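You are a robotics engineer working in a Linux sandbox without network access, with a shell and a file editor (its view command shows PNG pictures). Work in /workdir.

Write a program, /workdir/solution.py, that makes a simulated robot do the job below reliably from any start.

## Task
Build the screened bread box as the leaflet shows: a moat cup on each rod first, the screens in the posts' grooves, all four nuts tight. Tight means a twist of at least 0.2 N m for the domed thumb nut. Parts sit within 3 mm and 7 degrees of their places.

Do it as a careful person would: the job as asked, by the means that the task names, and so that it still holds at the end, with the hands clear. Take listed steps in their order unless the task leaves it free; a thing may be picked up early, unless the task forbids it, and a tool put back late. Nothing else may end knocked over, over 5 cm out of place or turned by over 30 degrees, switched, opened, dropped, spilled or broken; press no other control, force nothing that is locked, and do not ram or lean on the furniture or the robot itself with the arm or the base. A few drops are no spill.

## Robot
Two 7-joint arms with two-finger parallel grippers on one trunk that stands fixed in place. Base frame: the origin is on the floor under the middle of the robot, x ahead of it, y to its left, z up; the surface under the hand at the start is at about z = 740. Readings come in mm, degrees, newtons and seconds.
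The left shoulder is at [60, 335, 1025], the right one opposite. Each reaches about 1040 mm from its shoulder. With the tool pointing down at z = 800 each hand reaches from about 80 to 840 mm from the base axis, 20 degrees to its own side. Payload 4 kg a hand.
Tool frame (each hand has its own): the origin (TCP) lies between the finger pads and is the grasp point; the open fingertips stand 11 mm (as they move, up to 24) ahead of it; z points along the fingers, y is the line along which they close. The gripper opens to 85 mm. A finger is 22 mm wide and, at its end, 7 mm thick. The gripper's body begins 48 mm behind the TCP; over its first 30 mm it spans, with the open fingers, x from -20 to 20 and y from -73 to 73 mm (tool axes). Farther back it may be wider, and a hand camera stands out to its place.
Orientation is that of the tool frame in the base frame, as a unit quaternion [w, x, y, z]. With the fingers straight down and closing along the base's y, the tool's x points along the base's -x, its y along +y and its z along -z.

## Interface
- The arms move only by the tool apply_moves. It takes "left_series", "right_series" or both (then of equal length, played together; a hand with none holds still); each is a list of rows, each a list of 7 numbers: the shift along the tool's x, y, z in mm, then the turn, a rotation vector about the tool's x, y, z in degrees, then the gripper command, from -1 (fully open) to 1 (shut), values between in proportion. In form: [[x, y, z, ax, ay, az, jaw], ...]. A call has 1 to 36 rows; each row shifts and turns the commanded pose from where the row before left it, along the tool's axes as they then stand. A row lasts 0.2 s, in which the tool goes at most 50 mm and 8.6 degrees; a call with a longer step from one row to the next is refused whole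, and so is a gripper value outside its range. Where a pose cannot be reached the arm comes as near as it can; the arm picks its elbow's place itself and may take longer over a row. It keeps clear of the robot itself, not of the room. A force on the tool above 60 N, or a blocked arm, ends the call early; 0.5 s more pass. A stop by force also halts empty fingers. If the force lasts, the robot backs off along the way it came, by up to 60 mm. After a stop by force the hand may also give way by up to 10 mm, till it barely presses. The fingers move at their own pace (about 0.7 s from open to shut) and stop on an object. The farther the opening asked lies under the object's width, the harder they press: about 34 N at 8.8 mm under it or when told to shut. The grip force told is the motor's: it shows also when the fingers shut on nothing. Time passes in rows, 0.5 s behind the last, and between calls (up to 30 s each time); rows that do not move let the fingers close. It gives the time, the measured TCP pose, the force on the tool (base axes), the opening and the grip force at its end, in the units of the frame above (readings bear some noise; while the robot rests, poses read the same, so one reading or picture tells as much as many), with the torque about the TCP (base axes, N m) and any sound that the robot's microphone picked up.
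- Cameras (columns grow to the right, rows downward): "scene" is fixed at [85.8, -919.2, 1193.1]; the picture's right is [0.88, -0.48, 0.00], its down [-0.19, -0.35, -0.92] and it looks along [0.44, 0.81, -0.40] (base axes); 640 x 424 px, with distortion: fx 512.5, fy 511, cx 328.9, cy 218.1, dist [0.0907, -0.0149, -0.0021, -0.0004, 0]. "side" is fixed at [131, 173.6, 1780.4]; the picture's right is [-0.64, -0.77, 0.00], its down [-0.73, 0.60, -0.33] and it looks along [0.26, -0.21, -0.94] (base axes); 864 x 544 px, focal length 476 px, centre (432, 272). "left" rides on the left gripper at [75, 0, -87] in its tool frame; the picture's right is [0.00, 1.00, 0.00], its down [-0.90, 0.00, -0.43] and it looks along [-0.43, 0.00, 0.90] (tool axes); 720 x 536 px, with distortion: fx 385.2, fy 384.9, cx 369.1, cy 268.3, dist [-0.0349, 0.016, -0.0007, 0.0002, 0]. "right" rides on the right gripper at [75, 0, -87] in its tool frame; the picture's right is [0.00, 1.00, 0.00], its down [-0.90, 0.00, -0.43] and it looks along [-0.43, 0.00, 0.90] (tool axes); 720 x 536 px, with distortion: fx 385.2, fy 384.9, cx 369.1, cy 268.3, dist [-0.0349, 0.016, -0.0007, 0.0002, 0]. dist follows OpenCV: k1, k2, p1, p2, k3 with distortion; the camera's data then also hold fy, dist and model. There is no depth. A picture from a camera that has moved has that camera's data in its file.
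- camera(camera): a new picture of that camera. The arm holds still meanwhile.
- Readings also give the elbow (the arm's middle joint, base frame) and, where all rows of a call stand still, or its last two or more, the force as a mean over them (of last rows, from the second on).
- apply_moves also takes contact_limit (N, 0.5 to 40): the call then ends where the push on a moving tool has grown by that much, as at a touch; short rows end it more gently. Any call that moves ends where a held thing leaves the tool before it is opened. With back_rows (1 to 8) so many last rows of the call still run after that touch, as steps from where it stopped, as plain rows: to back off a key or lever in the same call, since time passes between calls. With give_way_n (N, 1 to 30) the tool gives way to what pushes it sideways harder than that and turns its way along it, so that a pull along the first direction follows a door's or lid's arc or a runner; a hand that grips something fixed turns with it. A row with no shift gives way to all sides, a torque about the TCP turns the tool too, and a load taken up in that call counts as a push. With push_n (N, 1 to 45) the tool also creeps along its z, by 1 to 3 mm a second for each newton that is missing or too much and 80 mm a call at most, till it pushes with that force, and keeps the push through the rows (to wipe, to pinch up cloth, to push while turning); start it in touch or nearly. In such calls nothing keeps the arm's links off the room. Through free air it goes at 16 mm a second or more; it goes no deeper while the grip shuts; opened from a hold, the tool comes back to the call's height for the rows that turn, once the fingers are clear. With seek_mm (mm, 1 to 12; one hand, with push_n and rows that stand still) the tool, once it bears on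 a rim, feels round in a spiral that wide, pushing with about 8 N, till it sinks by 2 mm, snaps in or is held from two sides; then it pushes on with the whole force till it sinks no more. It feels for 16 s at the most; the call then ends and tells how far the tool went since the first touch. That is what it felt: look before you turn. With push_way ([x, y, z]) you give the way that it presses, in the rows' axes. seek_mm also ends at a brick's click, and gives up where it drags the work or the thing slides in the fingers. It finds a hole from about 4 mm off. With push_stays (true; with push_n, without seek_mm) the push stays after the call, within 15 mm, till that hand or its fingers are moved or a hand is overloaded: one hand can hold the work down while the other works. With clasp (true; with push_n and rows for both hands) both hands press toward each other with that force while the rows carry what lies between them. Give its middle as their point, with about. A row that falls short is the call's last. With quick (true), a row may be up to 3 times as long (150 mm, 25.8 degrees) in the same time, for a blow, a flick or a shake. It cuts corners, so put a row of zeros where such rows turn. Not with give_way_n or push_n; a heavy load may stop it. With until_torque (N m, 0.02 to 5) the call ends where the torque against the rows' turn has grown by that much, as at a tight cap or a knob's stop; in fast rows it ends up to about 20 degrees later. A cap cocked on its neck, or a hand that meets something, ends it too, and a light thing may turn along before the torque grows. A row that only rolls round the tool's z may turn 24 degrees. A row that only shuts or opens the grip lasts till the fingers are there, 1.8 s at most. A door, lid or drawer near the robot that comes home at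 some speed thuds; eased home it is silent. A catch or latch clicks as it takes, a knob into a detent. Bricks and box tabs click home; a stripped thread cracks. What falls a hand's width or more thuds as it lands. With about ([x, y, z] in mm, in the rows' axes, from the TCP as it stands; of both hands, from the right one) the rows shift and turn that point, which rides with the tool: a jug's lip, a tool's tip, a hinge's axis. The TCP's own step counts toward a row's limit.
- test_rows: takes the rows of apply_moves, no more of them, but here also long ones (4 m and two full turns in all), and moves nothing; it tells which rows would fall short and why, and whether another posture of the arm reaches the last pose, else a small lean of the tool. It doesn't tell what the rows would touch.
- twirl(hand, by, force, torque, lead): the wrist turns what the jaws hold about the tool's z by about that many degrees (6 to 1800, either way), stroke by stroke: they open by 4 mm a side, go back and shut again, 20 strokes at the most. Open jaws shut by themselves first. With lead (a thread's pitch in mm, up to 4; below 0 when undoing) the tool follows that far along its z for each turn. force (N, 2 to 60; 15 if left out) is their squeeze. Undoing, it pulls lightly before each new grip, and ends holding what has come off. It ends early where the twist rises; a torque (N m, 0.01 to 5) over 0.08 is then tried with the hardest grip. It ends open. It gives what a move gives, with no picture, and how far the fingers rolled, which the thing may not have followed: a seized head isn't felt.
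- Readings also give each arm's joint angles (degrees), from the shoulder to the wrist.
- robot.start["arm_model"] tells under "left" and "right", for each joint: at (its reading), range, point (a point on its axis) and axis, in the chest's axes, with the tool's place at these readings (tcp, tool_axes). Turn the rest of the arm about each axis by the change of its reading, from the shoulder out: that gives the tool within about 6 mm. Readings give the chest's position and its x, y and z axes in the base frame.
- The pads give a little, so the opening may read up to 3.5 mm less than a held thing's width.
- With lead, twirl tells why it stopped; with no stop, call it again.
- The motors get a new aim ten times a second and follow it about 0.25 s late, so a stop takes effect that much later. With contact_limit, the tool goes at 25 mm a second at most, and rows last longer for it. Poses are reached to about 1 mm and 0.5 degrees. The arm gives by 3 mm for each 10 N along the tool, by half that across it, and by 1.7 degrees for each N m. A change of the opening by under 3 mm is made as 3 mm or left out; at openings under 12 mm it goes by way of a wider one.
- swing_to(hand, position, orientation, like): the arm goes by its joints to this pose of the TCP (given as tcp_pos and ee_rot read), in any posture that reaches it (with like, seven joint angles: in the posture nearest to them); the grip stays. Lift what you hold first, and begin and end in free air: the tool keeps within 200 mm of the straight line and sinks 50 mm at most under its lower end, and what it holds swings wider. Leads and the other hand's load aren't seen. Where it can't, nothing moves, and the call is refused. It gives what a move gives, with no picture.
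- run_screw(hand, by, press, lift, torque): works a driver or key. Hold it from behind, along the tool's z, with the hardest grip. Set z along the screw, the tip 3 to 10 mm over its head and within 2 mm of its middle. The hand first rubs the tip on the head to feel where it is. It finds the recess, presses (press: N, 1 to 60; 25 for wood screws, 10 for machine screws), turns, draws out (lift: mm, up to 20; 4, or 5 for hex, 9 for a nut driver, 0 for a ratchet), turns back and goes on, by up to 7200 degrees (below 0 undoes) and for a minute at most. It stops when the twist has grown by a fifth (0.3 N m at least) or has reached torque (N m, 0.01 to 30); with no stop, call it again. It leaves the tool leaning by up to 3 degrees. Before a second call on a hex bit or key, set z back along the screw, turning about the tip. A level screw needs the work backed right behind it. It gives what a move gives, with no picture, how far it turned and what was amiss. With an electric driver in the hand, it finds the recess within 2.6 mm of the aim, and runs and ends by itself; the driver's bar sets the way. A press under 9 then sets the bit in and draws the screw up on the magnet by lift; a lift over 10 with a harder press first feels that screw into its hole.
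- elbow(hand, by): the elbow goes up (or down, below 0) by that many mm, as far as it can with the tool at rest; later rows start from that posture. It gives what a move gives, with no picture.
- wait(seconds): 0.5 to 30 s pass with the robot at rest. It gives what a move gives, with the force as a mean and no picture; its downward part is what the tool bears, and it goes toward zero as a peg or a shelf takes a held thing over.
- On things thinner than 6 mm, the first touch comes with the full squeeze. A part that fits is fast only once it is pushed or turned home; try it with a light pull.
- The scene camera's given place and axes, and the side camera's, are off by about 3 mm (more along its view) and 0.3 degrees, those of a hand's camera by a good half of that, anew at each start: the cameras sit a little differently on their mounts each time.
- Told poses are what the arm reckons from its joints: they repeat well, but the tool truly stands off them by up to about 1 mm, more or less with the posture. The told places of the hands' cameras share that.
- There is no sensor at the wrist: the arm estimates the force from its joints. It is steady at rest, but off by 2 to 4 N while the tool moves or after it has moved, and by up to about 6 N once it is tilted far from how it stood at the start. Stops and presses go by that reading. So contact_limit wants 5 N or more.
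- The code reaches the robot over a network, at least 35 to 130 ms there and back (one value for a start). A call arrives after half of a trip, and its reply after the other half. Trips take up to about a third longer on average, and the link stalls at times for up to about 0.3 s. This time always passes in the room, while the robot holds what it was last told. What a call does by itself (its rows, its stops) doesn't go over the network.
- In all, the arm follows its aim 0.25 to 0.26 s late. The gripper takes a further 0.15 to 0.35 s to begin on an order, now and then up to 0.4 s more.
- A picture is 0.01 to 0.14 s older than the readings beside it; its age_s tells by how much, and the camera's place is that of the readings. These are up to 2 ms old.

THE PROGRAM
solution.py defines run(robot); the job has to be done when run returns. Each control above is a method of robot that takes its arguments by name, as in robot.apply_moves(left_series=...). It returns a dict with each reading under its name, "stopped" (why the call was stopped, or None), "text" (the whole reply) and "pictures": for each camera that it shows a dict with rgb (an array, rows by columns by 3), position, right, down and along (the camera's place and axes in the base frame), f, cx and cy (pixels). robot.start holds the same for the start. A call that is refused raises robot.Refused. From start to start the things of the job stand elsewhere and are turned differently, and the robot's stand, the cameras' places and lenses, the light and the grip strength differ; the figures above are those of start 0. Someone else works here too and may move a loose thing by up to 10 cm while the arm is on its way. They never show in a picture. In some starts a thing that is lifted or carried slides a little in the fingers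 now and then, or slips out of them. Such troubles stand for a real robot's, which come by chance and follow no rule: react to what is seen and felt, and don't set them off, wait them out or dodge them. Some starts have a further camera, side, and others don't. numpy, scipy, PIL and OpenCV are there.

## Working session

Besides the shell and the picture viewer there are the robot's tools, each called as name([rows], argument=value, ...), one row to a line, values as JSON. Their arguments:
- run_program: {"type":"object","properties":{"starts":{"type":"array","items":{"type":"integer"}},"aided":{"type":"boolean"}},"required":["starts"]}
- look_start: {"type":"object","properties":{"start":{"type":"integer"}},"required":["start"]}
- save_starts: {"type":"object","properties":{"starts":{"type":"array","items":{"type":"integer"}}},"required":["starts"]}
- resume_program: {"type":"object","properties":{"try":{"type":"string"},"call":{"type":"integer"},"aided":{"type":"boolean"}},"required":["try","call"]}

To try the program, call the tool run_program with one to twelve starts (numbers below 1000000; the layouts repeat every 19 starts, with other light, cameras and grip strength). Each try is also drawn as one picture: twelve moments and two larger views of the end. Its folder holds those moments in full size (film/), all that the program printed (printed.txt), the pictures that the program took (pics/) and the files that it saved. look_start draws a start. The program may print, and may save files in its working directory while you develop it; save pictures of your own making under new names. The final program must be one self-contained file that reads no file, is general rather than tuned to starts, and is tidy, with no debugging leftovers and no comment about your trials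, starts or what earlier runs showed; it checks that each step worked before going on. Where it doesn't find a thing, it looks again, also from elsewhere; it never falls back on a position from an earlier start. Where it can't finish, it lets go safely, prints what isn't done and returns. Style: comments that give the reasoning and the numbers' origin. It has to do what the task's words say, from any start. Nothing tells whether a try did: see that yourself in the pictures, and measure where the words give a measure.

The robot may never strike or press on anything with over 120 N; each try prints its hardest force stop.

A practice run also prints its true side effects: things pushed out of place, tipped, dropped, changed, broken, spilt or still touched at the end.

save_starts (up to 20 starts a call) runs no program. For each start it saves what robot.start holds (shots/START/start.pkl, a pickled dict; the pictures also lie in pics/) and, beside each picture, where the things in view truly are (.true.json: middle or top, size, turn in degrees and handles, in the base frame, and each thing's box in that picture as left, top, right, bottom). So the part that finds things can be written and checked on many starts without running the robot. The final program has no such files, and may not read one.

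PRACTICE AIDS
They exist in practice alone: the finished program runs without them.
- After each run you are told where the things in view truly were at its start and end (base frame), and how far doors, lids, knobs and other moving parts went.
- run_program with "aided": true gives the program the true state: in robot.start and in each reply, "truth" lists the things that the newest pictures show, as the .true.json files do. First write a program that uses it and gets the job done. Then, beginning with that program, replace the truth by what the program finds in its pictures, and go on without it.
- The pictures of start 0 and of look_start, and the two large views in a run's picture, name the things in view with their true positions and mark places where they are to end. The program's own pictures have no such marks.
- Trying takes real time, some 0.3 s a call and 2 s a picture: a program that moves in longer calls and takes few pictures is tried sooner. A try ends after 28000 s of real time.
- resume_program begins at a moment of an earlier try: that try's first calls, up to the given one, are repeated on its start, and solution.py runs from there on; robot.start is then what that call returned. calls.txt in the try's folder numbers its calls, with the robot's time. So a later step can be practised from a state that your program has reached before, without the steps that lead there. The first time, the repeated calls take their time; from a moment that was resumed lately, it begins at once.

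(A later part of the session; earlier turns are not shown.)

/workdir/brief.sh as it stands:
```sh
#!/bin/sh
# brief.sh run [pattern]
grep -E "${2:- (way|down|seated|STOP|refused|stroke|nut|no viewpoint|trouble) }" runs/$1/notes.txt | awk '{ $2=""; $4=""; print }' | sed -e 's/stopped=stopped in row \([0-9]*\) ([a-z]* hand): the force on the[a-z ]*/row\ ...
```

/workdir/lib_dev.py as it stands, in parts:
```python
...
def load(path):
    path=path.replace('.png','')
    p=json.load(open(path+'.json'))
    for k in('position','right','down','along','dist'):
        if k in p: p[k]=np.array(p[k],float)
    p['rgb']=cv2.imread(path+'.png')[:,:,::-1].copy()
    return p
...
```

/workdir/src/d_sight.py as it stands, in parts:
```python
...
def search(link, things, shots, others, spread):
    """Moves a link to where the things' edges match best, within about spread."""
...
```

```bash
cd /workdir; ls runs | tail -12; cat calls.py show.py dev.py; W=200 sh brief.sh 029*49 . | head -50
```

```text
027_start14
027_start18
027_start2
027_start4
028_start12
028_start3
028_start5
028_start9
029_start45
029_start48
029_start49
029_start54
import pickle,sys,numpy as np
from scipy.spatial.transform import Rotation as R
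np.set_printoptions(suppress=True,linewidth=220,precision=1)
L=pickle.load(open(f'runs/{sys.argv[1]}/log.pkl','rb')); a,b=int(sys.argv[2]),int(sys.argv[3]); st={}
for i,(n,k,r) in enumerate(L[:b+1]):
    st.update(r)
    if i<a or n=='camera': continue
    h=k.get('hand') or ('left' if 'left_series' in k else 'right'); w,x,y,z=st[h+'_ee_rot']; M=R.from_quat([x,y,z,w]).as_matrix()
    print(i,n[:5],h[0],len(k.get(h+'_series',[])),{a:b for a,b in k.items() if a in('contact_limit','until_torque','seek_mm')} or '',np.array(st[h+'_tcp_pos']),f'yaw{np.degrees(np.arctan2(-M[1,0],-M[0,0])):.0f} w{st[h+"_width"]}',np.array(st[h+'_force']).round(),*([np.array(st[h+'_joint angles']).round()] if len(sys.argv)>4 else []),(r.get('stopped') or r.get('refused') or '')[:60],'|'.join(l[:110] for l in r.get('text','').splitlines() if not l.startswith(('clock','left','right','chest','stopped'))))
from dev import *
ims=[]
for a in sys.argv[1:]:
    run,call=a.split(':')[:2]; r=Re(run,int(call)); r.show(scale=0.9,raw=a.endswith(':r')); ims.append(cv2.imread('v1.png'))
W=max(i.shape[1] for i in ims)
cv2.imwrite('v1.png',np.vstack([np.pad(i,((0,0),(0,W-i.shape[1]),(0,0))) for i in ims]))
import glob,pickle,json,time,sys,os
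def note(*a,**k): pass
for _f in sorted(glob.glob('/workdir/src/*.py')): exec(compile(open(_f).read(),_f,'exec'))
np.set_printoptions(suppress=True,linewidth=170,precision=2)
KIND={'bread box plinth':PLINTH,'rimmed floor board':FLOOR,'green roof board':ROOF,'moat cup':CUP,'grooved post':POST,'long fly screen':LONG_SCREEN,'short fly screen':SHORT_SCREEN,'domed thumb nut':NUT}
class Fake:
    class Refused(Exception): pass
    def camera(s,camera): return s.reply
def replay(run,model_from=None):
    """yields (index, arms, shot, truth) for each camera call of a logged run"""
    d=f'/workdir/runs/{run}'; L=pickle.load(open(d+'/log.pkl','rb'))
    st=dict(L[0][2])
    if 'arm_model' not in st: st['arm_model']=pickle.load(open('/workdir/shots/0/start.pkl','rb'))['arm_model']
    fk=Fake(); arms={n:Arm(fk,n,st) for n in('left','right')}
    arms['left'].other,arms['right'].other=arms['right'],arms['left']
    files={c:[f for f in sorted(glob.glob(f'{d}/pics/*_{c}.png'),key=lambda f:int(f.split('/')[-1].split('_')[0])) if '/000_' not in f] for c in arms}
    for i,(n,k,r) in enumerate(L):
        if n=='camera':
            c=k['camera']
            if c not in arms: continue
            f=files[c].pop(0); p=dict(r['pictures'][c]); p['rgb']=cv2.imread(f)[:,:,::-1].copy()
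            fk.reply={'pictures':{c:p}}; sh=arms[c].look(); sh.file=f; sh.arm=arms[c]; sh.i=i
            yield i,arms,sh,r.get('truth',[])
        elif 'refused' not in r and i:
            st.update(r)
            for c,a in arms.items():
                if k.get('hand')==c or c+'_series' in k: a.link=Link(a.pose,TOOL_SPREAD)
def true_things(truths):
    T=[]
    for t in truths:
        sh=KIND[t['name']]; p=np.array([*t['centre'][:2],t['foot_top_z'][0]])
        if any(o.shape is sh and np.linalg.norm(o.pose[:3,3]-p)<12 for o in T): continue
        th=Thing(sh,upright(p,t['yaw']),sliding(sh,20,10)); th.true=th.pose; T.append(th)
    return T
def draw(shot,seen,scale=2,box_=None):
    im=cv2.resize(shot.rgb[:,:,::-1],None,fx=scale,fy=scale,interpolation=cv2.INTER_CUBIC)
    for s in seen:
        if s.shot is not shot: continue
        m=s.pull(np.zeros(1),1.0)[0]
        for p,w in zip(s.pixels,m):
            cv2.circle(im,tuple(np.round(((p+.5)*scale-.5)*8).astype(int).tolist()),8,(0,255,0) if w>.4 else (0,0,255),-1,cv2.LINE_AA,3)
    if box_ is not None:
        x0,y0,x1,y1=[int(v*scale) for v in box_]; im=im[max(y0,0):y1,max(x0,0):x1]
    return im
def draw_boxes(shot,boxes,im,scale=2,col=(255,0,255)):
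    for b in boxes:
        for ax in range(3):
            o=[a for a in range(3) if a!=ax]
            for s1 in(1,-1):
                for s2 in(1,-1):
                    P=b[0]+s1*b[1+o[0]]*b[4,o[0]]+s2*b[1+o[1]]*b[4,o[1]]+np.linspace(-1,1,12)[:,None]*b[1+ax]*b[4,ax]
                    px,ok=shot.project(P)
                    for j in range(11):
                        if ok[j] and ok[j+1]: cv2.line(im,tuple((px[j]*scale).astype(int).tolist()),tuple((px[j+1]*scale).astype(int).tolist()),col,1,cv2.LINE_AA)
    return im
SURVEYS=[r.split('/')[-1] for r in sorted(glob.glob('/workdir/runs/01[89]_*'))]
def survey_data(run):
    R=list(replay(run)); return R[0][1],[r[2] for r in R],true_things([t for r in R for t in r[3]])
SH={s.name:s for s in [*KIND.values(),FALLEN_POST]}
class Re:
    """rebuilds the job of a logged run just after (after=True) or before a note at a call number"""
    def __init__(s,run,call,after=True,tag=None):
        d=f'/workdir/runs/{run}'; L=s.L=pickle.load(open(d+'/log.pkl','rb')); S=pickle.load(open(d+'/snap.pkl','rb'))
        k=[i for i,x in enumerate(S) if x['call']==call and tag in(None,x['tag'])][0]; now=S[k]; sn=now if after else S[k-1]
        fk=Fake(); fk.start=dict(L[0][2]); job=s.job=Job(fk); st=job.arms[0].state; arms={a.name:a for a in job.arms}
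        for a,m in zip(job.arms,sn['mounts']): a.mount=Link(m,MOUNT_SPREAD/6)
        job.fixtures=sn['fixtures'] if isinstance(sn['fixtures'],dict) else {'all':sn['fixtures']}; job.things=[]
        for j,(n,p,c) in enumerate(sn['things']):
            t=Thing(SH[n],p,sliding(SH[n],2,2)); job.things.append(t)
            if n=='plinth': job.plinth=t
            elif c=='plinth': t.carrier=job.plinth; t.link=Link(inv(job.plinth.pose)@p,spread_of(.7,1))
            if now['things'][j][2] in arms:
                c=now['things'][j][2]; t.carrier=arms[c]; src=sn if sn['things'][j][2]==c else now
                lp=inv(src['tools'][c=='right'])@src['things'][j][1]; t.link=Link(lp,spread_of((3,.7,3),(1.5,3,1.5),inv(lp)))
                if 'expected' in now: t.link.expected=now['expected'][j]
        s.part=job.things[now['part']] if now['part'] is not None else None
        files={c:[f for f in sorted(glob.glob(f'{d}/pics/*_{c}.png'),key=lambda f:int(f.split('/')[-1].split('_')[0])) if '/000_' not in f] for c in arms}
        pics=[]; n=len(now['cams'])
        for i,(nm,kw,r) in enumerate(L[:call+1]):
            if nm=='camera': pics.append((kw['camera'],r,files[kw['camera']].pop(0)))
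            elif i and 'refused' not in r: st.update(r)
        for a in job.arms: a.aim=a.pose; a.link=Link(a.pose,TOOL_SPREAD)
        s.shots=[]; s.truth=[]; s.pics=pics[-n:]; s.fk=fk
        for c,r,f in s.pics: s.shots.append(s.look(c)); s.truth+=r.get('truth',[])
        s.eyes=[arms[c] for c,_,_ in s.pics]
        if after:
            for a,p in zip(job.arms,sn['tools']): a.link.pose=p
    def look(s,name):
        c,r,f=[p for p in s.pics if p[0]==name][0]
        p=dict(r['pictures'][c]); p['rgb']=cv2.imread(f)[:,:,::-1].copy(); s.fk.reply={'pictures':{c:p}}
        sh=Arm.look([a for a in s.job.arms if a.name==c][0]); sh.file=f; return sh
    def live(s):
        for a in s.job.arms: a.look=(lambda n:lambda:s.last.append(s.look(n)) or s.last[-1])(a.name)
        s.last=[]
    def show(s,out='v1.png',scale=1.3,shots=None,raw=False):
        shots=shots or s.shots; seen=sightings(s.job.things,shots,[],3)
        im=np.hstack([draw(x,[] if raw else seen,scale) for x in shots]); cv2.imwrite(out,im); return seen
31 t71 survey plint(474,10,-90) floor(532,267,92) roof(511,-253,-98) long (372,268,97) long (337,264,97) short(269,256,97) short(303,260,97) post(356,-273,36) post(352,-184,114) post(314,-121,-105) po
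31 t71 way what=cup arm=left at=[ 291. -267. 740.] seat=0 to=[544. -80. 756.] worth=-6
35 t115 close near=[('roof', 132, (0.73)), ('post', 200, (0.71)), ('post', 142, (0.61)), ('post', 283, (0.79)), ('cup', 208, (0.7)), ('cup', 91, (0.67)), ('cup', 211, (0.78))] at=[ 290.6 -266.7 740. ]
41 t124 measure match=[(178, (0.71))] built=[0.0] at=[ 291.4 -266.3 953.5] tilt=0.5
41 t124 sunk mm=0.0
45 t133 measure match=[(175, (0.75)), (173, (0.69))] built=[(0.64), (0.64)] at=[542.5 -79. 953.3] tilt=0.7
48 t135 measure match=[(176, (0.74)), (171, (0.71))] built=[(0.67), (0.62)] at=[545.1 -79.9 925.5] tilt=0.1
48 t135 line miss=[ 0.31 -0.21 -0.37 -0.02 0.05 0. ] offset=0.39
51 t139 measure match=[(181, (0.76)), (170, (0.73))] built=[(0.71), (0.62)] at=[545.2 -80. 901.2] tilt=3.3
51 t139 down height=145.3  force=[-2.0, -0.8, -0.2]
55 t143 measure match=[(140, (0.18)), (149, (0.07))] built=[(0.53), (0.57)] at=[547.6 -80.2 885.6] tilt=1.1
55 t143 trouble what=the cup is not to be seen in the hand
88 t215 survey plint(474,10,-90) cup(544,-80,-60) floor(532,267,92) roof(511,-253,-98) long (371,269,97) long (337,264,97) short(270,256,97) short(303,260,97) post(352,-184,115) post(356,-272,37) post
88 t215 trouble what=there is no way for a cup to its seat
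116 t298 survey plint(474,10,-90) cup(544,-80,-59) floor(532,267,92) roof(511,-253,-98) long (338,265,97) long (372,269,97) short(303,260,97) short(269,256,97) post(356,-272,37) post(352,-184,114) pos
116 t298 trouble what=there is no way for a cup to its seat
144 t384 survey plint(474,10,-90) cup(544,-80,-59) floor(532,267,92) roof(511,-253,-98) long (372,269,97) long (337,264,97) short(303,260,97) short(269,256,97) post(356,-273,36) post(352,-184,114) pos
144 t384 trouble what=there is no way for a cup to its seat
172 t471 survey plint(474,10,-90) cup(544,-80,-60) floor(532,267,92) roof(511,-253,-98) long (371,269,97) long (337,264,97) short(270,256,97) short(302,260,97) post(352,-184,115) post(356,-272,37) pos
172 t471 trouble what=there is no way for a cup to its seat
200 t556 survey plint(474,10,-90) cup(544,-80,-59) floor(532,267,92) roof(511,-253,-98) long (338,265,97) long (372,269,97) short(303,260,97) short(269,256,97) post(356,-272,37) post(352,-184,114) pos
200 t556 trouble what=there is no way for a cup to its seat
228 t644 survey plint(474,10,-90) cup(544,-80,-59) floor(532,267,92) roof(511,-253,-98) long (338,264,97) long (372,269,97) short(303,261,97) short(268,256,97) post(356,-273,37) post(352,-184,114) pos
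228 t644 trouble what=there is no way for a cup to its seat
256 t734 survey plint(474,10,-90) cup(544,-80,-60) floor(532,267,92) roof(511,-253,-98) long (371,269,97) long (337,264,97) short(270,256,97) short(303,260,97) post(356,-272,37) post(352,-184,115) pos
256 t734 trouble what=there is no way for a cup to its seat
284 t817 survey plint(474,10,-90) cup(545,-80,-59) floor(532,267,92) roof(511,-253,-98) long (338,265,97) long (372,269,97) short(303,260,97) short(269,256,97) post(356,-273,37) post(352,-184,114) pos
284 t817 trouble what=there is no way for a cup to its seat
312 t904 survey plint(474,10,-90) cup(544,-80,-59) floor(532,267,92) roof(511,-253,-98) long (338,264,97) long (372,269,97) short(303,260,97) short(269,256,97) post(356,-272,36) post(352,-184,114) pos
312 t904 trouble what=there is no way for a cup to its seat
340 t994 survey plint(474,10,-90) cup(544,-80,-60) floor(532,267,92) roof(511,-253,-98) long (337,264,97) long (371,269,97) short(270,256,97) short(303,260,97) post(352,-184,115) post(356,-272,37) pos
340 t994 trouble what=there is no way for a cup to its seat
368 t1080 survey plint(474,10,-90) cup(544,-80,-59) floor(532,267,92) roof(511,-253,-98) long (338,265,97) long (372,269,97) short(303,260,97) short(269,256,97) post(356,-272,37) post(352,-184,114) po
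368 t1080 trouble what=there is no way for a cup to its seat
396 t1170 survey plint(474,10,-90) cup(544,-80,-59) floor(532,267,92) roof(511,-253,-98) long (337,264,97) long (372,269,97) short(303,261,97) short(269,256,97) post(356,-273,36) post(352,-184,114) po
396 t1170 trouble what=there is no way for a cup to its seat
424 t1256 survey plint(474,10,-90) cup(544,-80,-60) floor(532,267,92) roof(511,-253,-98) long (371,269,97) long (337,264,97) short(270,256,97) short(303,260,97) post(352,-184,115) post(356,-272,37) po
424 t1256 trouble what=there is no way for a cup to its seat
```

```bash
cd /workdir; python calls.py 029_start49 46 56 | cut -c1-400; python - <<'E'
import pickle
L=pickle.load(open('runs/029_start49/log.pkl','rb'))
for i in (49,52,53): print(i,L[i][2]['text'][:900],'\n')
E
cat runs/029_start49/printed.txt | head -5; ls runs/029_start49
```

```text
46 apply l 7 {'contact_limit': 15} [543.6 -75.  969.2] yaw-60 w14.8 [-2.  2. -1.]  
49 apply l 10 {'contact_limit': 6} [544.1 -74.9 946.9] yaw-60 w14.8 [-2. -1. -0.]  
52 apply l 33 {'contact_limit': 12} [543.9 -75.8 927.5] yaw-60 w6.0 [-3. -2. -0.] stopped in row 8 (left hand): the force on the tool changed  heard: thud
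53 apply l 36 {'contact_limit': 8} [544.1 -75.5 927.5] yaw-60 w6.0 [-3. -0.  1.] stopped in row 4 (left hand): the force on the tool changed  
56 apply l 1  [542.9 -75.3 927.5] yaw-60 w18.0 [-2. -1.  2.]  
49 clock: 138.7
left_tcp_pos: [544.1, -74.9, 946.9]
left_ee_rot: [0.286, 0.47, 0.819, -0.163]
left_force: [-2.0, -0.8, -0.2]
left_ft_torque: [-0.09, -0.33, 0.26]
left_width: 14.8
left_grasp_force: 27.8
left_joint angles: [-9.6, 64.1, -87.4, 97.7, 85.7, 50.9, 145.0]
left_elbow: [428.0, 403.9, 1215.2]
right_tcp_pos: [578.6, -139.0, 1038.6]
right_ee_rot: [-0.083, 0.854, -0.492, -0.146]
right_force: [0.3, -1.6, 0.0]
right_ft_torque: [0.21, -0.04, -0.09]
right_width: 85.2
right_grasp_force: 0.0
right_joint angles: [-1.3, 41.8, -27.1, 53.8, -1.3, 91.3, -80.0]
right_elbow: [338.0, -342.0, 1341.0]
left joints allow a turn about the tool's z of: [30.0, -360.0]
chest position: [-0.0, 0.1, 1025.0]
chest axes: [[1.0, 0.0, 0.0], [0.0, 1.0, 0.0], [0.0, 0.0, 1.0]] 

52 clock: 141.6
left_tcp_pos: [543.9, -75.8, 927.5]
left_ee_rot: [0.281, 0.47, 0.821, -0.162]
left_force: [-2.7, -1.7, -0.4]
left_ft_torque: [-0.1, -0.28, 0.3]
left_width: 6.0
left_grasp_force: 27.7
left_joint angles: [-9.0, 65.0, -85.2, 98.3, 87.1, 49.4, 143.9]
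left_elbow: [432.0, 400.1, 1209.0]
right_tcp_pos: [578.6, -139.1, 1038.6]
right_ee_rot: [-0.083, 0.854, -0.492, -0.146]
right_force: [0.2, -1.5, 0.1]
right_ft_torque: [0.18, -0.04, -0.1]
right_width: 85.2
right_grasp_force: 0.0
right_joint angles: [-1.3, 41.8, -27.1, 53.8, -1.3, 91.3, -80.0]
right_elbow: [338.0, -342.0, 1341.0]
left joints allow a turn about the tool's z of: [30.0, -360.0]
chest position: [-0.0, 0.1, 1025.0]
chest axes: [[1.0, 0.0, 0.0], [0.0, 1.0, 0.0], [0.0, 0.0, 1.0]]
heard: thud
stopped in row 8 (left hand): the force on the tool changed by as much as was asked; the commanded pose now lies on the row's line, as  

53 clock: 143.2
left_tcp_pos: [544.1, -75.5, 927.5]
left_ee_rot: [0.286, 0.469, 0.819, -0.162]
left_force: [-3.0, -0.4, 0.8]
left_ft_torque: [-0.08, -0.36, 0.35]
left_width: 6.0
left_grasp_force: 27.1
left_joint angles: [-9.2, 64.7, -84.8, 98.8, 87.7, 48.7, 143.2]
left_elbow: [431.0, 401.2, 1209.9]
right_tcp_pos: [578.6, -139.1, 1038.6]
right_ee_rot: [-0.083, 0.854, -0.492, -0.146]
right_force: [-0.1, -1.4, -0.1]
right_ft_torque: [0.18, -0.07, -0.1]
right_width: 85.2
right_grasp_force: 0.0
right_joint angles: [-1.3, 41.8, -27.1, 53.8, -1.3, 91.3, -80.0]
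right_elbow: [338.0, -342.0, 1341.0]
left joints allow a turn about the tool's z of: [30.0, -360.0]
chest position: [-0.0, 0.1, 1025.0]
chest axes: [[1.0, 0.0, 0.0], [0.0, 1.0, 0.0], [0.0, 0.0, 1.0]]
stopped in row 4 (left hand): the force on the tool changed by as much as was asked; the commanded pose now lies on the row's line, as far alon 

Trouble: the cup is not to be seen in the hand.
Trouble: there is no way for a cup to its seat.
Trouble: there is no way for a cup to its seat.
Trouble: there is no way for a cup to its seat.
Trouble: there is no way for a cup to its seat.
calls.txt
film
film.png
log.pkl
notes.txt
pics
printed.txt
snap.pkl
solution.py
```

```bash
cd /workdir; cat > cups.py <<'E'
import glob,re,sys
for f in sorted(glob.glob('runs/0[23]*/notes.txt')):
    if f[5:8]<sys.argv[1]: continue
    L=open(f).read().splitlines(); cur=None; out=[]
    for i,l in enumerate(L):
        if ' way ' in l: cur=re.search(r'what=(\w+)',l).group(1)
        if cur=='cup' and ' down ' in l:
            m=re.search(r'at=\[(.*?)\] tilt=([\d.]+)',L[i-1]); 
            if m: out.append(('|' if 'height' in l else '')+m.group(2)+('*' if 'row' in l else ''))
    print(f[5:-10],' '.join(out))
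E
python cups.py 025
```

```text
025_start0 |0.2 0.5 |0.3 0.3 |0.2 0.1 |0.3 0.3
025_start1 |0.2 0.3 |0.2 0.4 |0.1 0.2 |0.3 0.1
025_start2 |0.2 0.1 |0.2 0.2 |0.2 0.2 |0.3 0.4
025_start3 |0.2 0.5 |0.1 0.3 |0.4 0.5 |0.1 0.1
025_start6 |0.6 0.5 |0.2 0.1 |0.3 0.3 |0.3 0.3
025_start9 |0.2 0.1 |0.3 0.1 |0.5 0.2 |0.1 0.2*
027_start12 |0.4 0.6 |0.3 0.1 |0.2 0.8 |0.1 0.3
027_start13 |0.2 0.1* 0.0* 0.3 |0.2 1.3 |0.2 0.1 |0.1 0.5
027_start14 |0.1 0.2 |0.2 0.1 |0.2 0.4 |0.3 0.2
027_start18 |0.2 0.0 |0.4 0.1 |0.7 0.3 |0.2 0.1
027_start2 |0.1 0.1 |0.4 0.1 |0.3 0.3 |0.3 0.2
027_start4 |0.4 0.2 |0.6 0.1 |0.0 0.2 |0.4 0.4
028_start12 
028_start3 
028_start5 
028_start9 
029_start45 |0.0 0.3 |0.4 0.3 0.3 |0.2 0.6 |0.1 0.2
029_start48 |0.1 0.2 |0.3 0.2 |0.2 0.4 |0.2 0.2
029_start49 |3.3
029_start54 |0.2 0.3 |0.6 0.4 |0.1 0.6 |0.1* 0.9 0.3
```

```bash
cd /workdir; python show.py 029_start49:48 029_start49:51 >/dev/null 2>&1; ls -la v1.png
```

```text
-rw-r--r-- 1 agent agent 2029331 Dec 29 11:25 v1.png
```

View /workdir/v1.png

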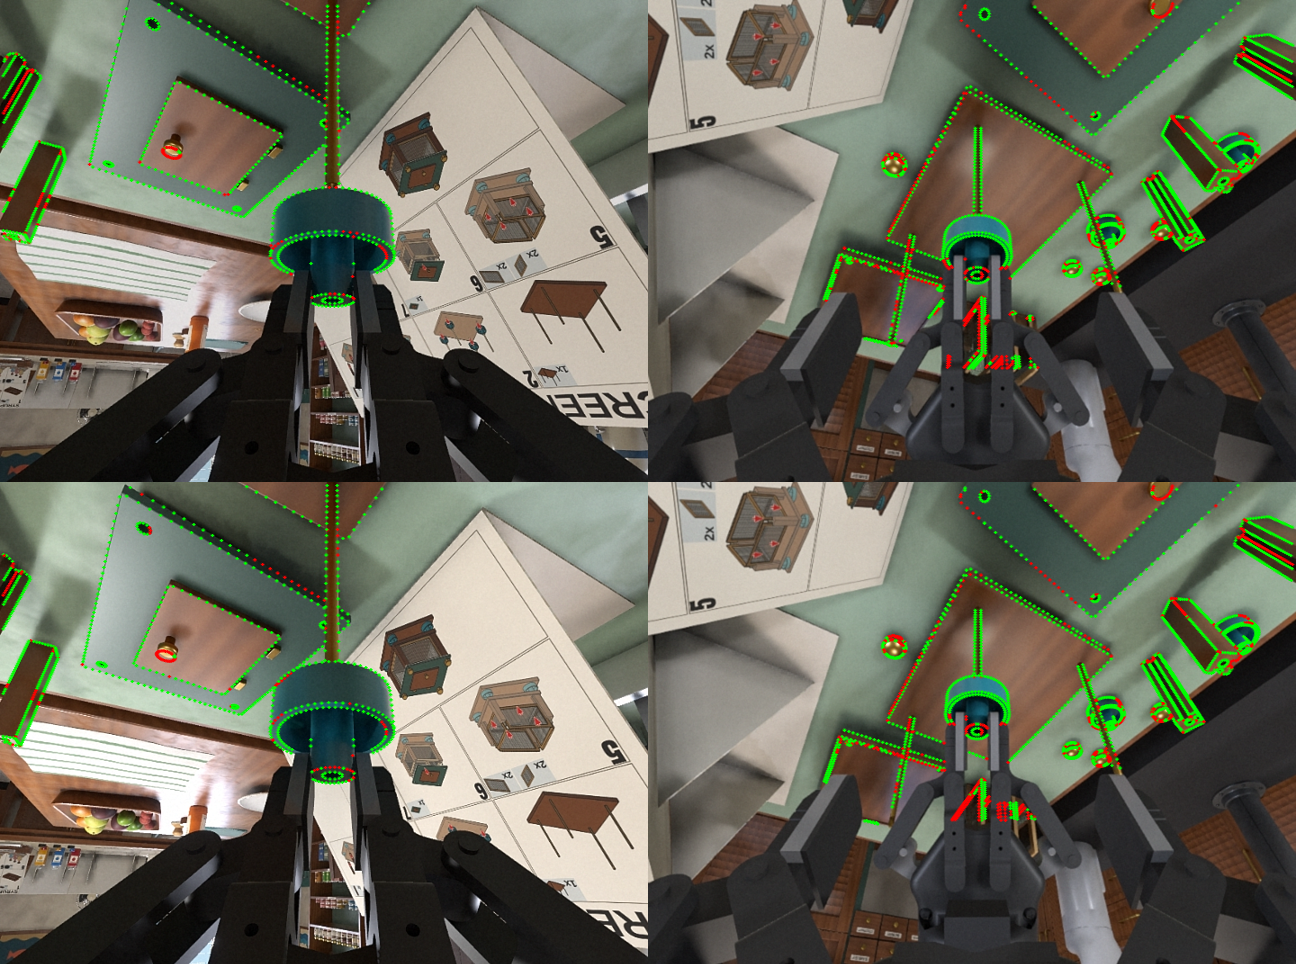

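```bash
cd /workdir; awk '$1>=655 && $1<=800' runs/029_start54/notes.txt | grep -vE " (STOP|close) " | awk '{ $2=""; $4=""; print }' | sed -e 's/stopped=stopped in row \([0-9]*\) ([a-z]* hand): the force on the[a-z ]*/row\1 /' -e 's/  */ /g' | cut -c1-170 | head -90
```

```text
657 t1336 measure match=[(112, (0.74)), (186, (0.7))] built=[(0.58), (0.62)] at=[ 509.4 -101.1 905.3] tilt=0.7
657 t1336 line miss=[-0.79 -1.59 -0.42 -0.66 0.08 0.59] offset=2.14
660 t1340 measure match=[(115, (0.72)), (172, (0.7))] built=[(0.57), (0.62)] at=[510.7 -98.8 906.4] tilt=0.3
660 t1340 line miss=[ 0.76 0.85 1. 0.19 -0.24 -0.76] offset=1.8
664 t1344 measure match=[(114, (0.72)), (189, (0.67))] built=[(0.57), (0.63)] at=[510.8 -99.5 901.2] tilt=0.4
664 t1344 down height=105.5 row3 =[-0.6, 1.5, 0.1]
668 t1354 measure match=[(110, (0.73)), (187, (0.68))] built=[(0.58), (0.62)] at=[ 509.8 -100. 901. ] tilt=0.3
668 t1354 down felt=105.2
671 t1358 measure match=[(115, (0.69)), (172, (0.7))] built=[(0.58), (0.61)] at=[ 511.7 -101.1 906.3] tilt=0.5
671 t1358 line miss=[ 1.68 -1.59 0.84 -0.3 -0.36 -0.54] offset=2.8
674 t1361 measure match=[(114, (0.72)), (187, (0.71))] built=[(0.58), (0.62)] at=[ 509.7 -100.7 905. ] tilt=0.3
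674 t1361 line miss=[-0.82 -1.16 -0.98 -0.22 0.15 0.55] offset=1.83
677 t1364 measure match=[(115, (0.71)), (172, (0.69))] built=[(0.56), (0.61)] at=[510.9 -97.2 905.2] tilt=0.8
677 t1364 line miss=[ 0.77 2.46 -0.26 0.79 -0.13 -0.56] offset=2.81
681 t1370 measure match=[(110, (0.74)), (167, (0.72))] built=[(0.57), (0.61)] at=[510.9 -99. 900.8] tilt=0.7
681 t1370 down height=105.5 row3 =[-0.2, 1.4, 1.6]
685 t1380 measure match=[(113, (0.71)), (179, (0.7))] built=[(0.57), (0.62)] at=[510.8 -99.7 901.2] tilt=0.3
685 t1380 down felt=105.7
690 t1397 measure match=[(113, (0.71)), (169, (0.63))] built=[(0.59), (0.57)] at=[ 510.5 -100.2 921.2] tilt=0.1
693 t1402 measure match=[(112, (0.71)), (187, (0.66))] built=[(0.59), (0.57)] at=[ 509.8 -101.7 905.1] tilt=0.0
693 t1402 line miss=[-0.94 0.78 -0.23 -0.01 0. 0.85] offset=2.06
696 t1405 measure match=[(113, (0.69)), (186, (0.67))] built=[(0.6), (0.56)] at=[ 510.7 -102.4 905.6] tilt=0.1
696 t1405 line miss=[-0.65 0.35 0.54 -0.06 0.02 0.48] offset=1.24
699 t1408 measure match=[(110, (0.72)), (184, (0.67))] built=[(0.57), (0.57)] at=[ 511.8 -103.1 905.8] tilt=0.1
699 t1408 line miss=[ 0.41 -0.57 0.51 -0.09 0.02 0.01] offset=0.71
703 t1414 measure match=[(111, (0.72)), (184, (0.66))] built=[(0.59), (0.56)] at=[ 511.5 -103.4 899.8] tilt=1.5
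703 t1414 down height=104.1 row5 =[-0.7, 4.1, -0.5]
707 t1424 measure match=[(111, (0.73)), (185, (0.66))] built=[(0.59), (0.57)] at=[ 511.5 -103.3 900.1] tilt=0.9
707 t1424 down felt=104.2
710 t1428 measure match=[(112, (0.71)), (184, (0.66))] built=[(0.61), (0.58)] at=[ 510.3 -102.6 906.1] tilt=0.4
710 t1428 line miss=[-0.24 -0.12 0.8 -0.32 -0.22 0.66] offset=1.46
713 t1431 measure match=[(114, (0.71)), (187, (0.67))] built=[(0.61), (0.57)] at=[ 510.9 -102. 905.4] tilt=0.1
713 t1431 line miss=[-0.22 0.7 0.32 -0.02 -0.09 0.73] offset=1.42
716 t1434 measure match=[(115, (0.72)), (186, (0.66))] built=[(0.6), (0.56)] at=[ 511.4 -102.1 905.5] tilt=0.1
716 t1434 line miss=[-0.24 0.62 0.35 0.07 -0.09 0.75] offset=1.35
720 t1439 measure match=[(108, (0.73)), (186, (0.66))] built=[(0.58), (0.58)] at=[ 511.4 -103.3 900.4] tilt=1.0
720 t1439 down height=105.3 row4 =[-1.6, 3.6, -0.4]
724 t1449 measure match=[(109, (0.72)), (186, (0.65))] built=[(0.58), (0.56)] at=[ 510.9 -103.5 900.2] tilt=1.1
724 t1449 down felt=104.6
727 t1453 measure match=[(112, (0.69)), (187, (0.64))] built=[(0.6), (0.57)] at=[ 510.2 -102.9 905.1] tilt=0.1
727 t1453 line miss=[-0.72 -0.38 0.29 0.05 -0.06 0.44] offset=1.4
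730 t1456 measure match=[(110, (0.71)), (186, (0.66))] built=[(0.57), (0.57)] at=[ 511.3 -102.8 904. ] tilt=0.1
730 t1456 line miss=[-0.13 0.04 -0.95 0.04 -0.12 0.23] offset=0.61
734 t1462 measure match=[(110, (0.72)), (188, (0.63))] built=[(0.57), (0.58)] at=[ 511. -103.3 900.6] tilt=0.5
734 t1462 down height=105.4 row3 =[-0.2, 2.7, 0.6]
738 t1472 measure match=[(110, (0.73)), (188, (0.64))] built=[(0.57), (0.56)] at=[ 510.3 -103.3 900.7] tilt=0.5
738 t1472 down felt=105.7
741 t1475 measure match=[(110, (0.72)), (182, (0.67))] built=[(0.58), (0.57)] at=[ 512.1 -103.1 905.4] tilt=0.3
741 t1475 line miss=[ 0.85 -0.64 0.16 0.3 -0.11 -0.16] offset=1.46
744 t1479 measure match=[(113, (0.7)), (186, (0.67))] built=[(0.59), (0.57)] at=[ 511.3 -102.1 905.3] tilt=0.1
744 t1479 line miss=[ 0.22 0.28 0.15 -0.07 0.08 -0.24] offset=0.75
748 t1484 measure match=[(112, (0.72)), (188, (0.66))] built=[(0.57), (0.57)] at=[ 511.7 -103.3 900. ] tilt=0.9
748 t1484 down height=104.6 row3 =[0.0, 3.2, -0.2]
752 t1494 measure match=[(114, (0.7)), (189, (0.65))] built=[(0.6), (0.57)] at=[ 511.8 -103.3 899.9] tilt=0.9
752 t1494 down felt=104.1
753 t1498 trouble what=the short screen does not go in
788 t1582 survey plint(595,-88,-179) cup(683,-16,-44) cup(501,-21,-104) cup(685,-155,61) floor(595,-82,-179) long (596,-157,2) long (594,-16,180) post(683,-14,-179) post(
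788 t1582 way what=short screen arm=right at=[387. 221. 746.] seat=0 to=[505. -89. 796.] worth=-16
797 t1623 measure match=[(44, (0.73))] built=[0.0] at=[388.5 221.8 950.5] tilt=2.1
797 t1623 sunk mm=2.4
```

```bash
cd /workdir; awk '$1>=560 && $1<=657' runs/029_start54/notes.txt | grep -vE " (STOP|close) " | awk '{ $2=""; $4=""; print }' | sed -e 's/stopped=stopped in row \([0-9]*\) ([a-z]* hand): the force on the[a-z ]*/row\1 /' -e 's/  */ /g' | cut -c1-150 | tail -42; python calls.py 029_start54 596 680 j | cut -c1-150 | head -40
```

```text
583 t1206 down height=109.3 row3 =[-0.1, 0.8, 0.9]
587 t1217 measure match=[(111, (0.61)), (155, (0.68))] built=[(0.55), (0.67)] at=[ 510.2 -100.1 903.3] tilt=0.3
587 t1217 down felt=109.5
590 t1220 measure match=[(111, (0.67)), (158, (0.66))] built=[(0.55), (0.65)] at=[ 510.7 -101.1 903.4] tilt=0.7
590 t1220 line miss=[ 0.53 -0.67 -0.13 -0.75 -0.01 -0.59] offset=1.37
593 t1223 measure match=[(111, (0.64)), (182, (0.69))] built=[(0.55), (0.65)] at=[510.4 -99.7 904.1] tilt=0.3
593 t1223 line miss=[-0.37 0.75 0.61 0.3 -0.13 0.59] offset=1.28
596 t1226 measure match=[(111, (0.61)), (152, (0.64))] built=[(0.55), (0.66)] at=[ 510.9 -100.9 904.4] tilt=0.1
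596 t1226 line miss=[ 0.59 -0.36 0.63 0.13 -0.03 -0.31] offset=1.08
600 t1231 measure match=[(111, (0.61)), (158, (0.66))] built=[(0.55), (0.67)] at=[ 510.6 -100.4 903.1] tilt=0.3
600 t1231 down height=109.4 row4 =[-0.4, 0.9, 1.3]
604 t1241 measure match=[(112, (0.6)), (159, (0.67))] built=[(0.56), (0.67)] at=[ 510.2 -100.6 902.7] tilt=0.1
604 t1241 down felt=109.2
607 t1244 measure match=[(115, (0.63)), (187, (0.63))] built=[(0.56), (0.65)] at=[ 509.3 -100.6 902.9] tilt=0.2
607 t1244 line miss=[-0.34 -0.04 -0.86 -0.09 0.13 0.39] offset=0.77
611 t1249 measure match=[(114, (0.66)), (158, (0.63))] built=[(0.57), (0.65)] at=[ 510.1 -100.7 902.1] tilt=0.4
611 t1249 down height=108.3 row3 =[-0.2, 2.6, 0.1]
615 t1259 measure match=[(113, (0.66)), (160, (0.62))] built=[(0.58), (0.65)] at=[ 510.4 -101.1 902.1] tilt=0.3
615 t1259 down felt=108.4
620 t1274 measure match=[(106, (0.77)), (142, (0.68))] built=[(0.56), (0.58)] at=[ 510.8 -100.3 916.4] tilt=0.4
623 t1286 measure match=[(115, (0.72)), (171, (0.68))] built=[(0.55), (0.61)] at=[ 509.1 -101.6 906. ] tilt=0.5
623 t1286 line miss=[-1.13 -0.97 0.42 -0.3 0.36 -0.06] offset=1.54
626 t1289 measure match=[(111, (0.72)), (168, (0.72))] built=[(0.54), (0.6)] at=[ 509.6 -101.6 906.9] tilt=0.4
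626 t1289 line miss=[-0.1 -0.72 0.85 -0.34 0.12 -0.47] offset=0.95
630 t1294 measure match=[(112, (0.72)), (179, (0.71))] built=[(0.54), (0.61)] at=[509.5 -97.7 897.9] tilt=1.3
630 t1294 down height=102.4 row4 =[-0.1, 2.6, 0.6]
634 t1304 measure match=[(111, (0.73)), (173, (0.69))] built=[(0.55), (0.6)] at=[510. -98.9 898.5] tilt=1.0
634 t1304 down felt=102.9
637 t1308 measure match=[(113, (0.73)), (183, (0.68))] built=[(0.54), (0.6)] at=[510. -99. 904.9] tilt=0.4
637 t1308 line miss=[-0.03 1.14 -0.81 0.37 -0.07 -0.07] offset=1.15
640 t1312 measure match=[(109, (0.75)), (177, (0.69))] built=[(0.55), (0.59)] at=[ 509.5 -101. 906.1] tilt=0.3
640 t1312 line miss=[-0.66 -0.67 0.22 -0.29 0.11 0.41] offset=1.3
643 t1315 measure match=[(115, (0.7)), (172, (0.71))] built=[(0.59), (0.61)] at=[511.3 -99.7 908.1] tilt=0.4
643 t1315 line miss=[ 1.25 0.26 2.66 0.32 -0.28 -0.66] offset=1.99
647 t1320 measure match=[(111, (0.74)), (179, (0.72))] built=[(0.57), (0.63)] at=[509.3 -97.9 900.8] tilt=0.6
647 t1320 down height=105.1 row3 =[-0.2, 0.4, 0.2]
651 t1330 measure match=[(112, (0.73)), (180, (0.7))] built=[(0.58), (0.62)] at=[509.8 -98.7 901.2] tilt=0.6
651 t1330 down felt=105.5
654 t1333 measure match=[(111, (0.73)), (167, (0.72))] built=[(0.58), (0.62)] at=[ 510.9 -100. 905.9] tilt=0.2
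654 t1333 line miss=[ 0.96 -0.11 0.52 -0.24 -0.02 -0.71] offset=1.74
657 t1336 measure match=[(112, (0.74)), (186, (0.7))] built=[(0.58), (0.62)] at=[ 509.4 -101.1 905.3] tilt=0.7
657 t1336 line miss=[-0.79 -1.59 -0.42 -0.66 0.08 0.59] offset=2.14
597 apply r 11 {'contact_limit': 6} [ 510.2 -102.3 1005.2] yaw89 w5.6 [1. 2. 1.] [ 46.  29.  49.  88. -43.  76. -80.] stopped in row 4 (right hand): t
598 apply r 10 {'contact_limit': 6} [ 509.9 -102.2 1005.1] yaw89 w5.6 [-0.  1.  1.] [ 46.  29.  49.  89. -43.  75. -80.] stopped in row 4 (right hand)
601 apply r 31  [ 509.4 -102.5 1005.2] yaw89 w5.6 [1. 1. 0.] [ 46.  29.  48.  88. -43.  76. -80.]  
602 apply r 9 {'contact_limit': 5} [ 509.7 -102.4 1005.1] yaw89 w5.6 [0. 1. 0.] [ 46.  29.  48.  88. -43.  76. -80.] stopped in row 3 (right hand): th
605 apply r 3 {'contact_limit': 15} [ 509.1 -102.3 1005.9] yaw90 w5.6 [-1.  2.  1.] [ 45.  29.  48.  88. -43.  76. -79.]  
608 apply r 10 {'contact_limit': 6} [ 510.4 -102.6 1005.2] yaw89 w5.6 [-2.  2.  1.] [ 45.  29.  48.  88. -43.  76. -79.] stopped in row 5 (right hand)
609 apply r 9 {'contact_limit': 6} [ 510.  -102.4 1005.2] yaw89 w5.6 [-0.  3.  0.] [ 45.  29.  48.  88. -43.  76. -79.] stopped in row 3 (right hand):
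612 apply r 31  [ 509.8 -102.6 1005.3] yaw90 w5.6 [0. 1. 0.] [ 45.  29.  47.  88. -43.  76. -79.]  
613 apply r 9 {'contact_limit': 5} [ 510.1 -102.6 1005.3] yaw89 w5.6 [-0.  1.  1.] [ 45.  29.  47.  88. -43.  76. -79.] stopped in row 3 (right hand):
616 apply r 3  [ 509.6 -102.4 1022.7] yaw90 w5.6 [-1.  1. -1.] [ 45.  28.  48.  86. -42.  78. -81.]  
617 swing l 0  [ 424.7  497.8 1116.3] yaw-155 w36.0 [0. 0. 1.] [-26.  12.  -2.  80.   0.  88.  -1.]  
618 swing l 0  [ 509.4  -17.9 1106.8] yaw-90 w36.4 [ 2.  2. -1.] [  40.   28.   22.   62.  -28.   84. -110.]  
621 apply r 4 {'contact_limit': 15} [ 508.3 -102.7 1012. ] yaw88 w5.6 [0. 1. 0.] [ 46.  28.  48.  88. -42.  76. -82.]  
624 apply r 3 {'contact_limit': 15} [ 508.5 -101.9 1012.2] yaw88 w5.6 [0. 1. 0.] [ 46.  28.  48.  88. -42.  75. -82.]  
627 apply r 11 {'contact_limit': 6} [ 508.8 -101.9 1004.6] yaw88 w5.6 [-0.  1.  1.] [ 45.  28.  47.  89. -43.  74. -80.] stopped in row 7 (right hand)
628 apply r 7 {'contact_limit': 6} [ 508.5 -101.9 1004.2] yaw88 w5.6 [-0.  3.  1.] [ 45.  28.  47.  90. -43.  74. -80.] stopped in row 4 (right hand):
631 apply r 31  [ 508.5 -102.  1004.2] yaw88 w5.6 [-0.  1.  0.] [ 45.  28.  46.  89. -43.  74. -81.]  
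632 apply r 7 {'contact_limit': 5} [ 508.9 -102.1 1004.3] yaw88 w5.6 [-1.  0.  1.] [ 45.  28.  46.  89. -42.  74. -81.] stopped in row 3 (right hand):
635 apply r 5 {'contact_limit': 15} [ 508.5 -101.3 1011.2] yaw88 w5.6 [0. 2. 1.] [ 46.  28.  47.  88. -41.  75. -82.]  
638 apply r 3 {'contact_limit': 15} [ 508.6 -101.7 1011.6] yaw88 w5.6 [-1. -0. -1.] [ 46.  28.  47.  88. -41.  75. -83.]  
641 apply r 3 {'contact_limit': 15} [ 509.5 -101.7 1012.1] yaw87 w5.6 [-0.  0. -0.] [ 46.  28.  47.  88. -41.  75. -83.]  
644 apply r 11 {'contact_limit': 6} [ 508.  -100.2 1005.3] yaw88 w5.6 [-0.  1.  0.] [ 46.  28.  46.  89. -41.  74. -82.] stopped in row 6 (right hand)
645 apply r 8 {'contact_limit': 6} [ 508.4 -100.7 1004.9] yaw88 w5.6 [-0.  0.  0.] [ 45.  28.  46.  89. -42.  74. -82.] stopped in row 3 (right hand):
648 apply r 31  [ 509.  -100.6 1005.5] yaw88 w5.6 [-1.  0.  3.] [ 45.  28.  46.  88. -41.  74. -82.]  
649 apply r 8 {'contact_limit': 5} [ 508.8 -101.3 1005. ] yaw88 w5.6 [-1.  0.  1.] [ 45.  28.  46.  88. -41.  74. -82.] stopped in row 3 (right hand):
652 apply r 4 {'contact_limit': 15} [ 509.5 -101.2 1009.7] yaw88 w5.6 [ 0.  2. -0.] [ 46.  28.  46.  88. -40.  74. -84.]  
655 apply r 3 {'contact_limit': 15} [ 508.4 -101.5 1009.5] yaw88 w5.6 [-0.  2.  0.] [ 45.  28.  46.  88. -40.  75. -84.]  
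658 apply r 3 {'contact_limit': 15} [ 509.  -100.9 1010.2] yaw88 w5.6 [-0.  1.  0.] [ 45.  28.  46.  88. -40.  74. -84.]  
661 apply r 11 {'contact_limit': 6} [ 508.5 -102.4 1005.2] yaw89 w5.6 [-1.  0.  1.] [ 45.  28.  45.  88. -41.  74. -82.] stopped in row 6 (right hand)
662 apply r 8 {'contact_limit': 6} [ 509.  -102.2 1005.2] yaw89 w5.6 [-1.  2.  0.] [ 44.  28.  45.  88. -41.  74. -82.] stopped in row 3 (right hand):
665 apply r 31  [ 507.9 -102.2 1005.2] yaw88 w5.6 [-0.  1. -1.] [ 44.  28.  45.  88. -40.  74. -83.]  
666 apply r 8 {'contact_limit': 5} [ 508.6 -102.4 1005. ] yaw88 w5.6 [0. 0. 1.] [ 44.  28.  44.  88. -40.  74. -82.] stopped in row 3 (right hand): th
669 apply r 4 {'contact_limit': 15} [ 509.8 -101.9 1009.6] yaw88 w5.6 [-1.  1.  1.] [ 45.  27.  45.  88. -40.  74. -84.]  
672 apply r 3 {'contact_limit': 15} [ 508.8 -101.5 1008.4] yaw88 w5.6 [0. 1. 2.] [ 44.  28.  44.  88. -40.  74. -84.]  
675 apply r 3 {'contact_limit': 15} [ 509.1 -100.5 1009.4] yaw88 w5.6 [-1.  2. -0.] [ 44.  27.  44.  88. -40.  74. -84.]  
678 apply r 10 {'contact_limit': 6} [ 509.6 -101.6 1005.1] yaw88 w5.6 [-1.  1.  0.] [ 44.  28.  44.  88. -40.  74. -83.] stopped in row 6 (right hand)
679 apply r 8 {'contact_limit': 6} [ 509.9 -101.8 1005. ] yaw88 w5.6 [-0.  1.  2.] [ 44.  28.  44.  88. -40.  74. -83.] stopped in row 3 (right hand):
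```

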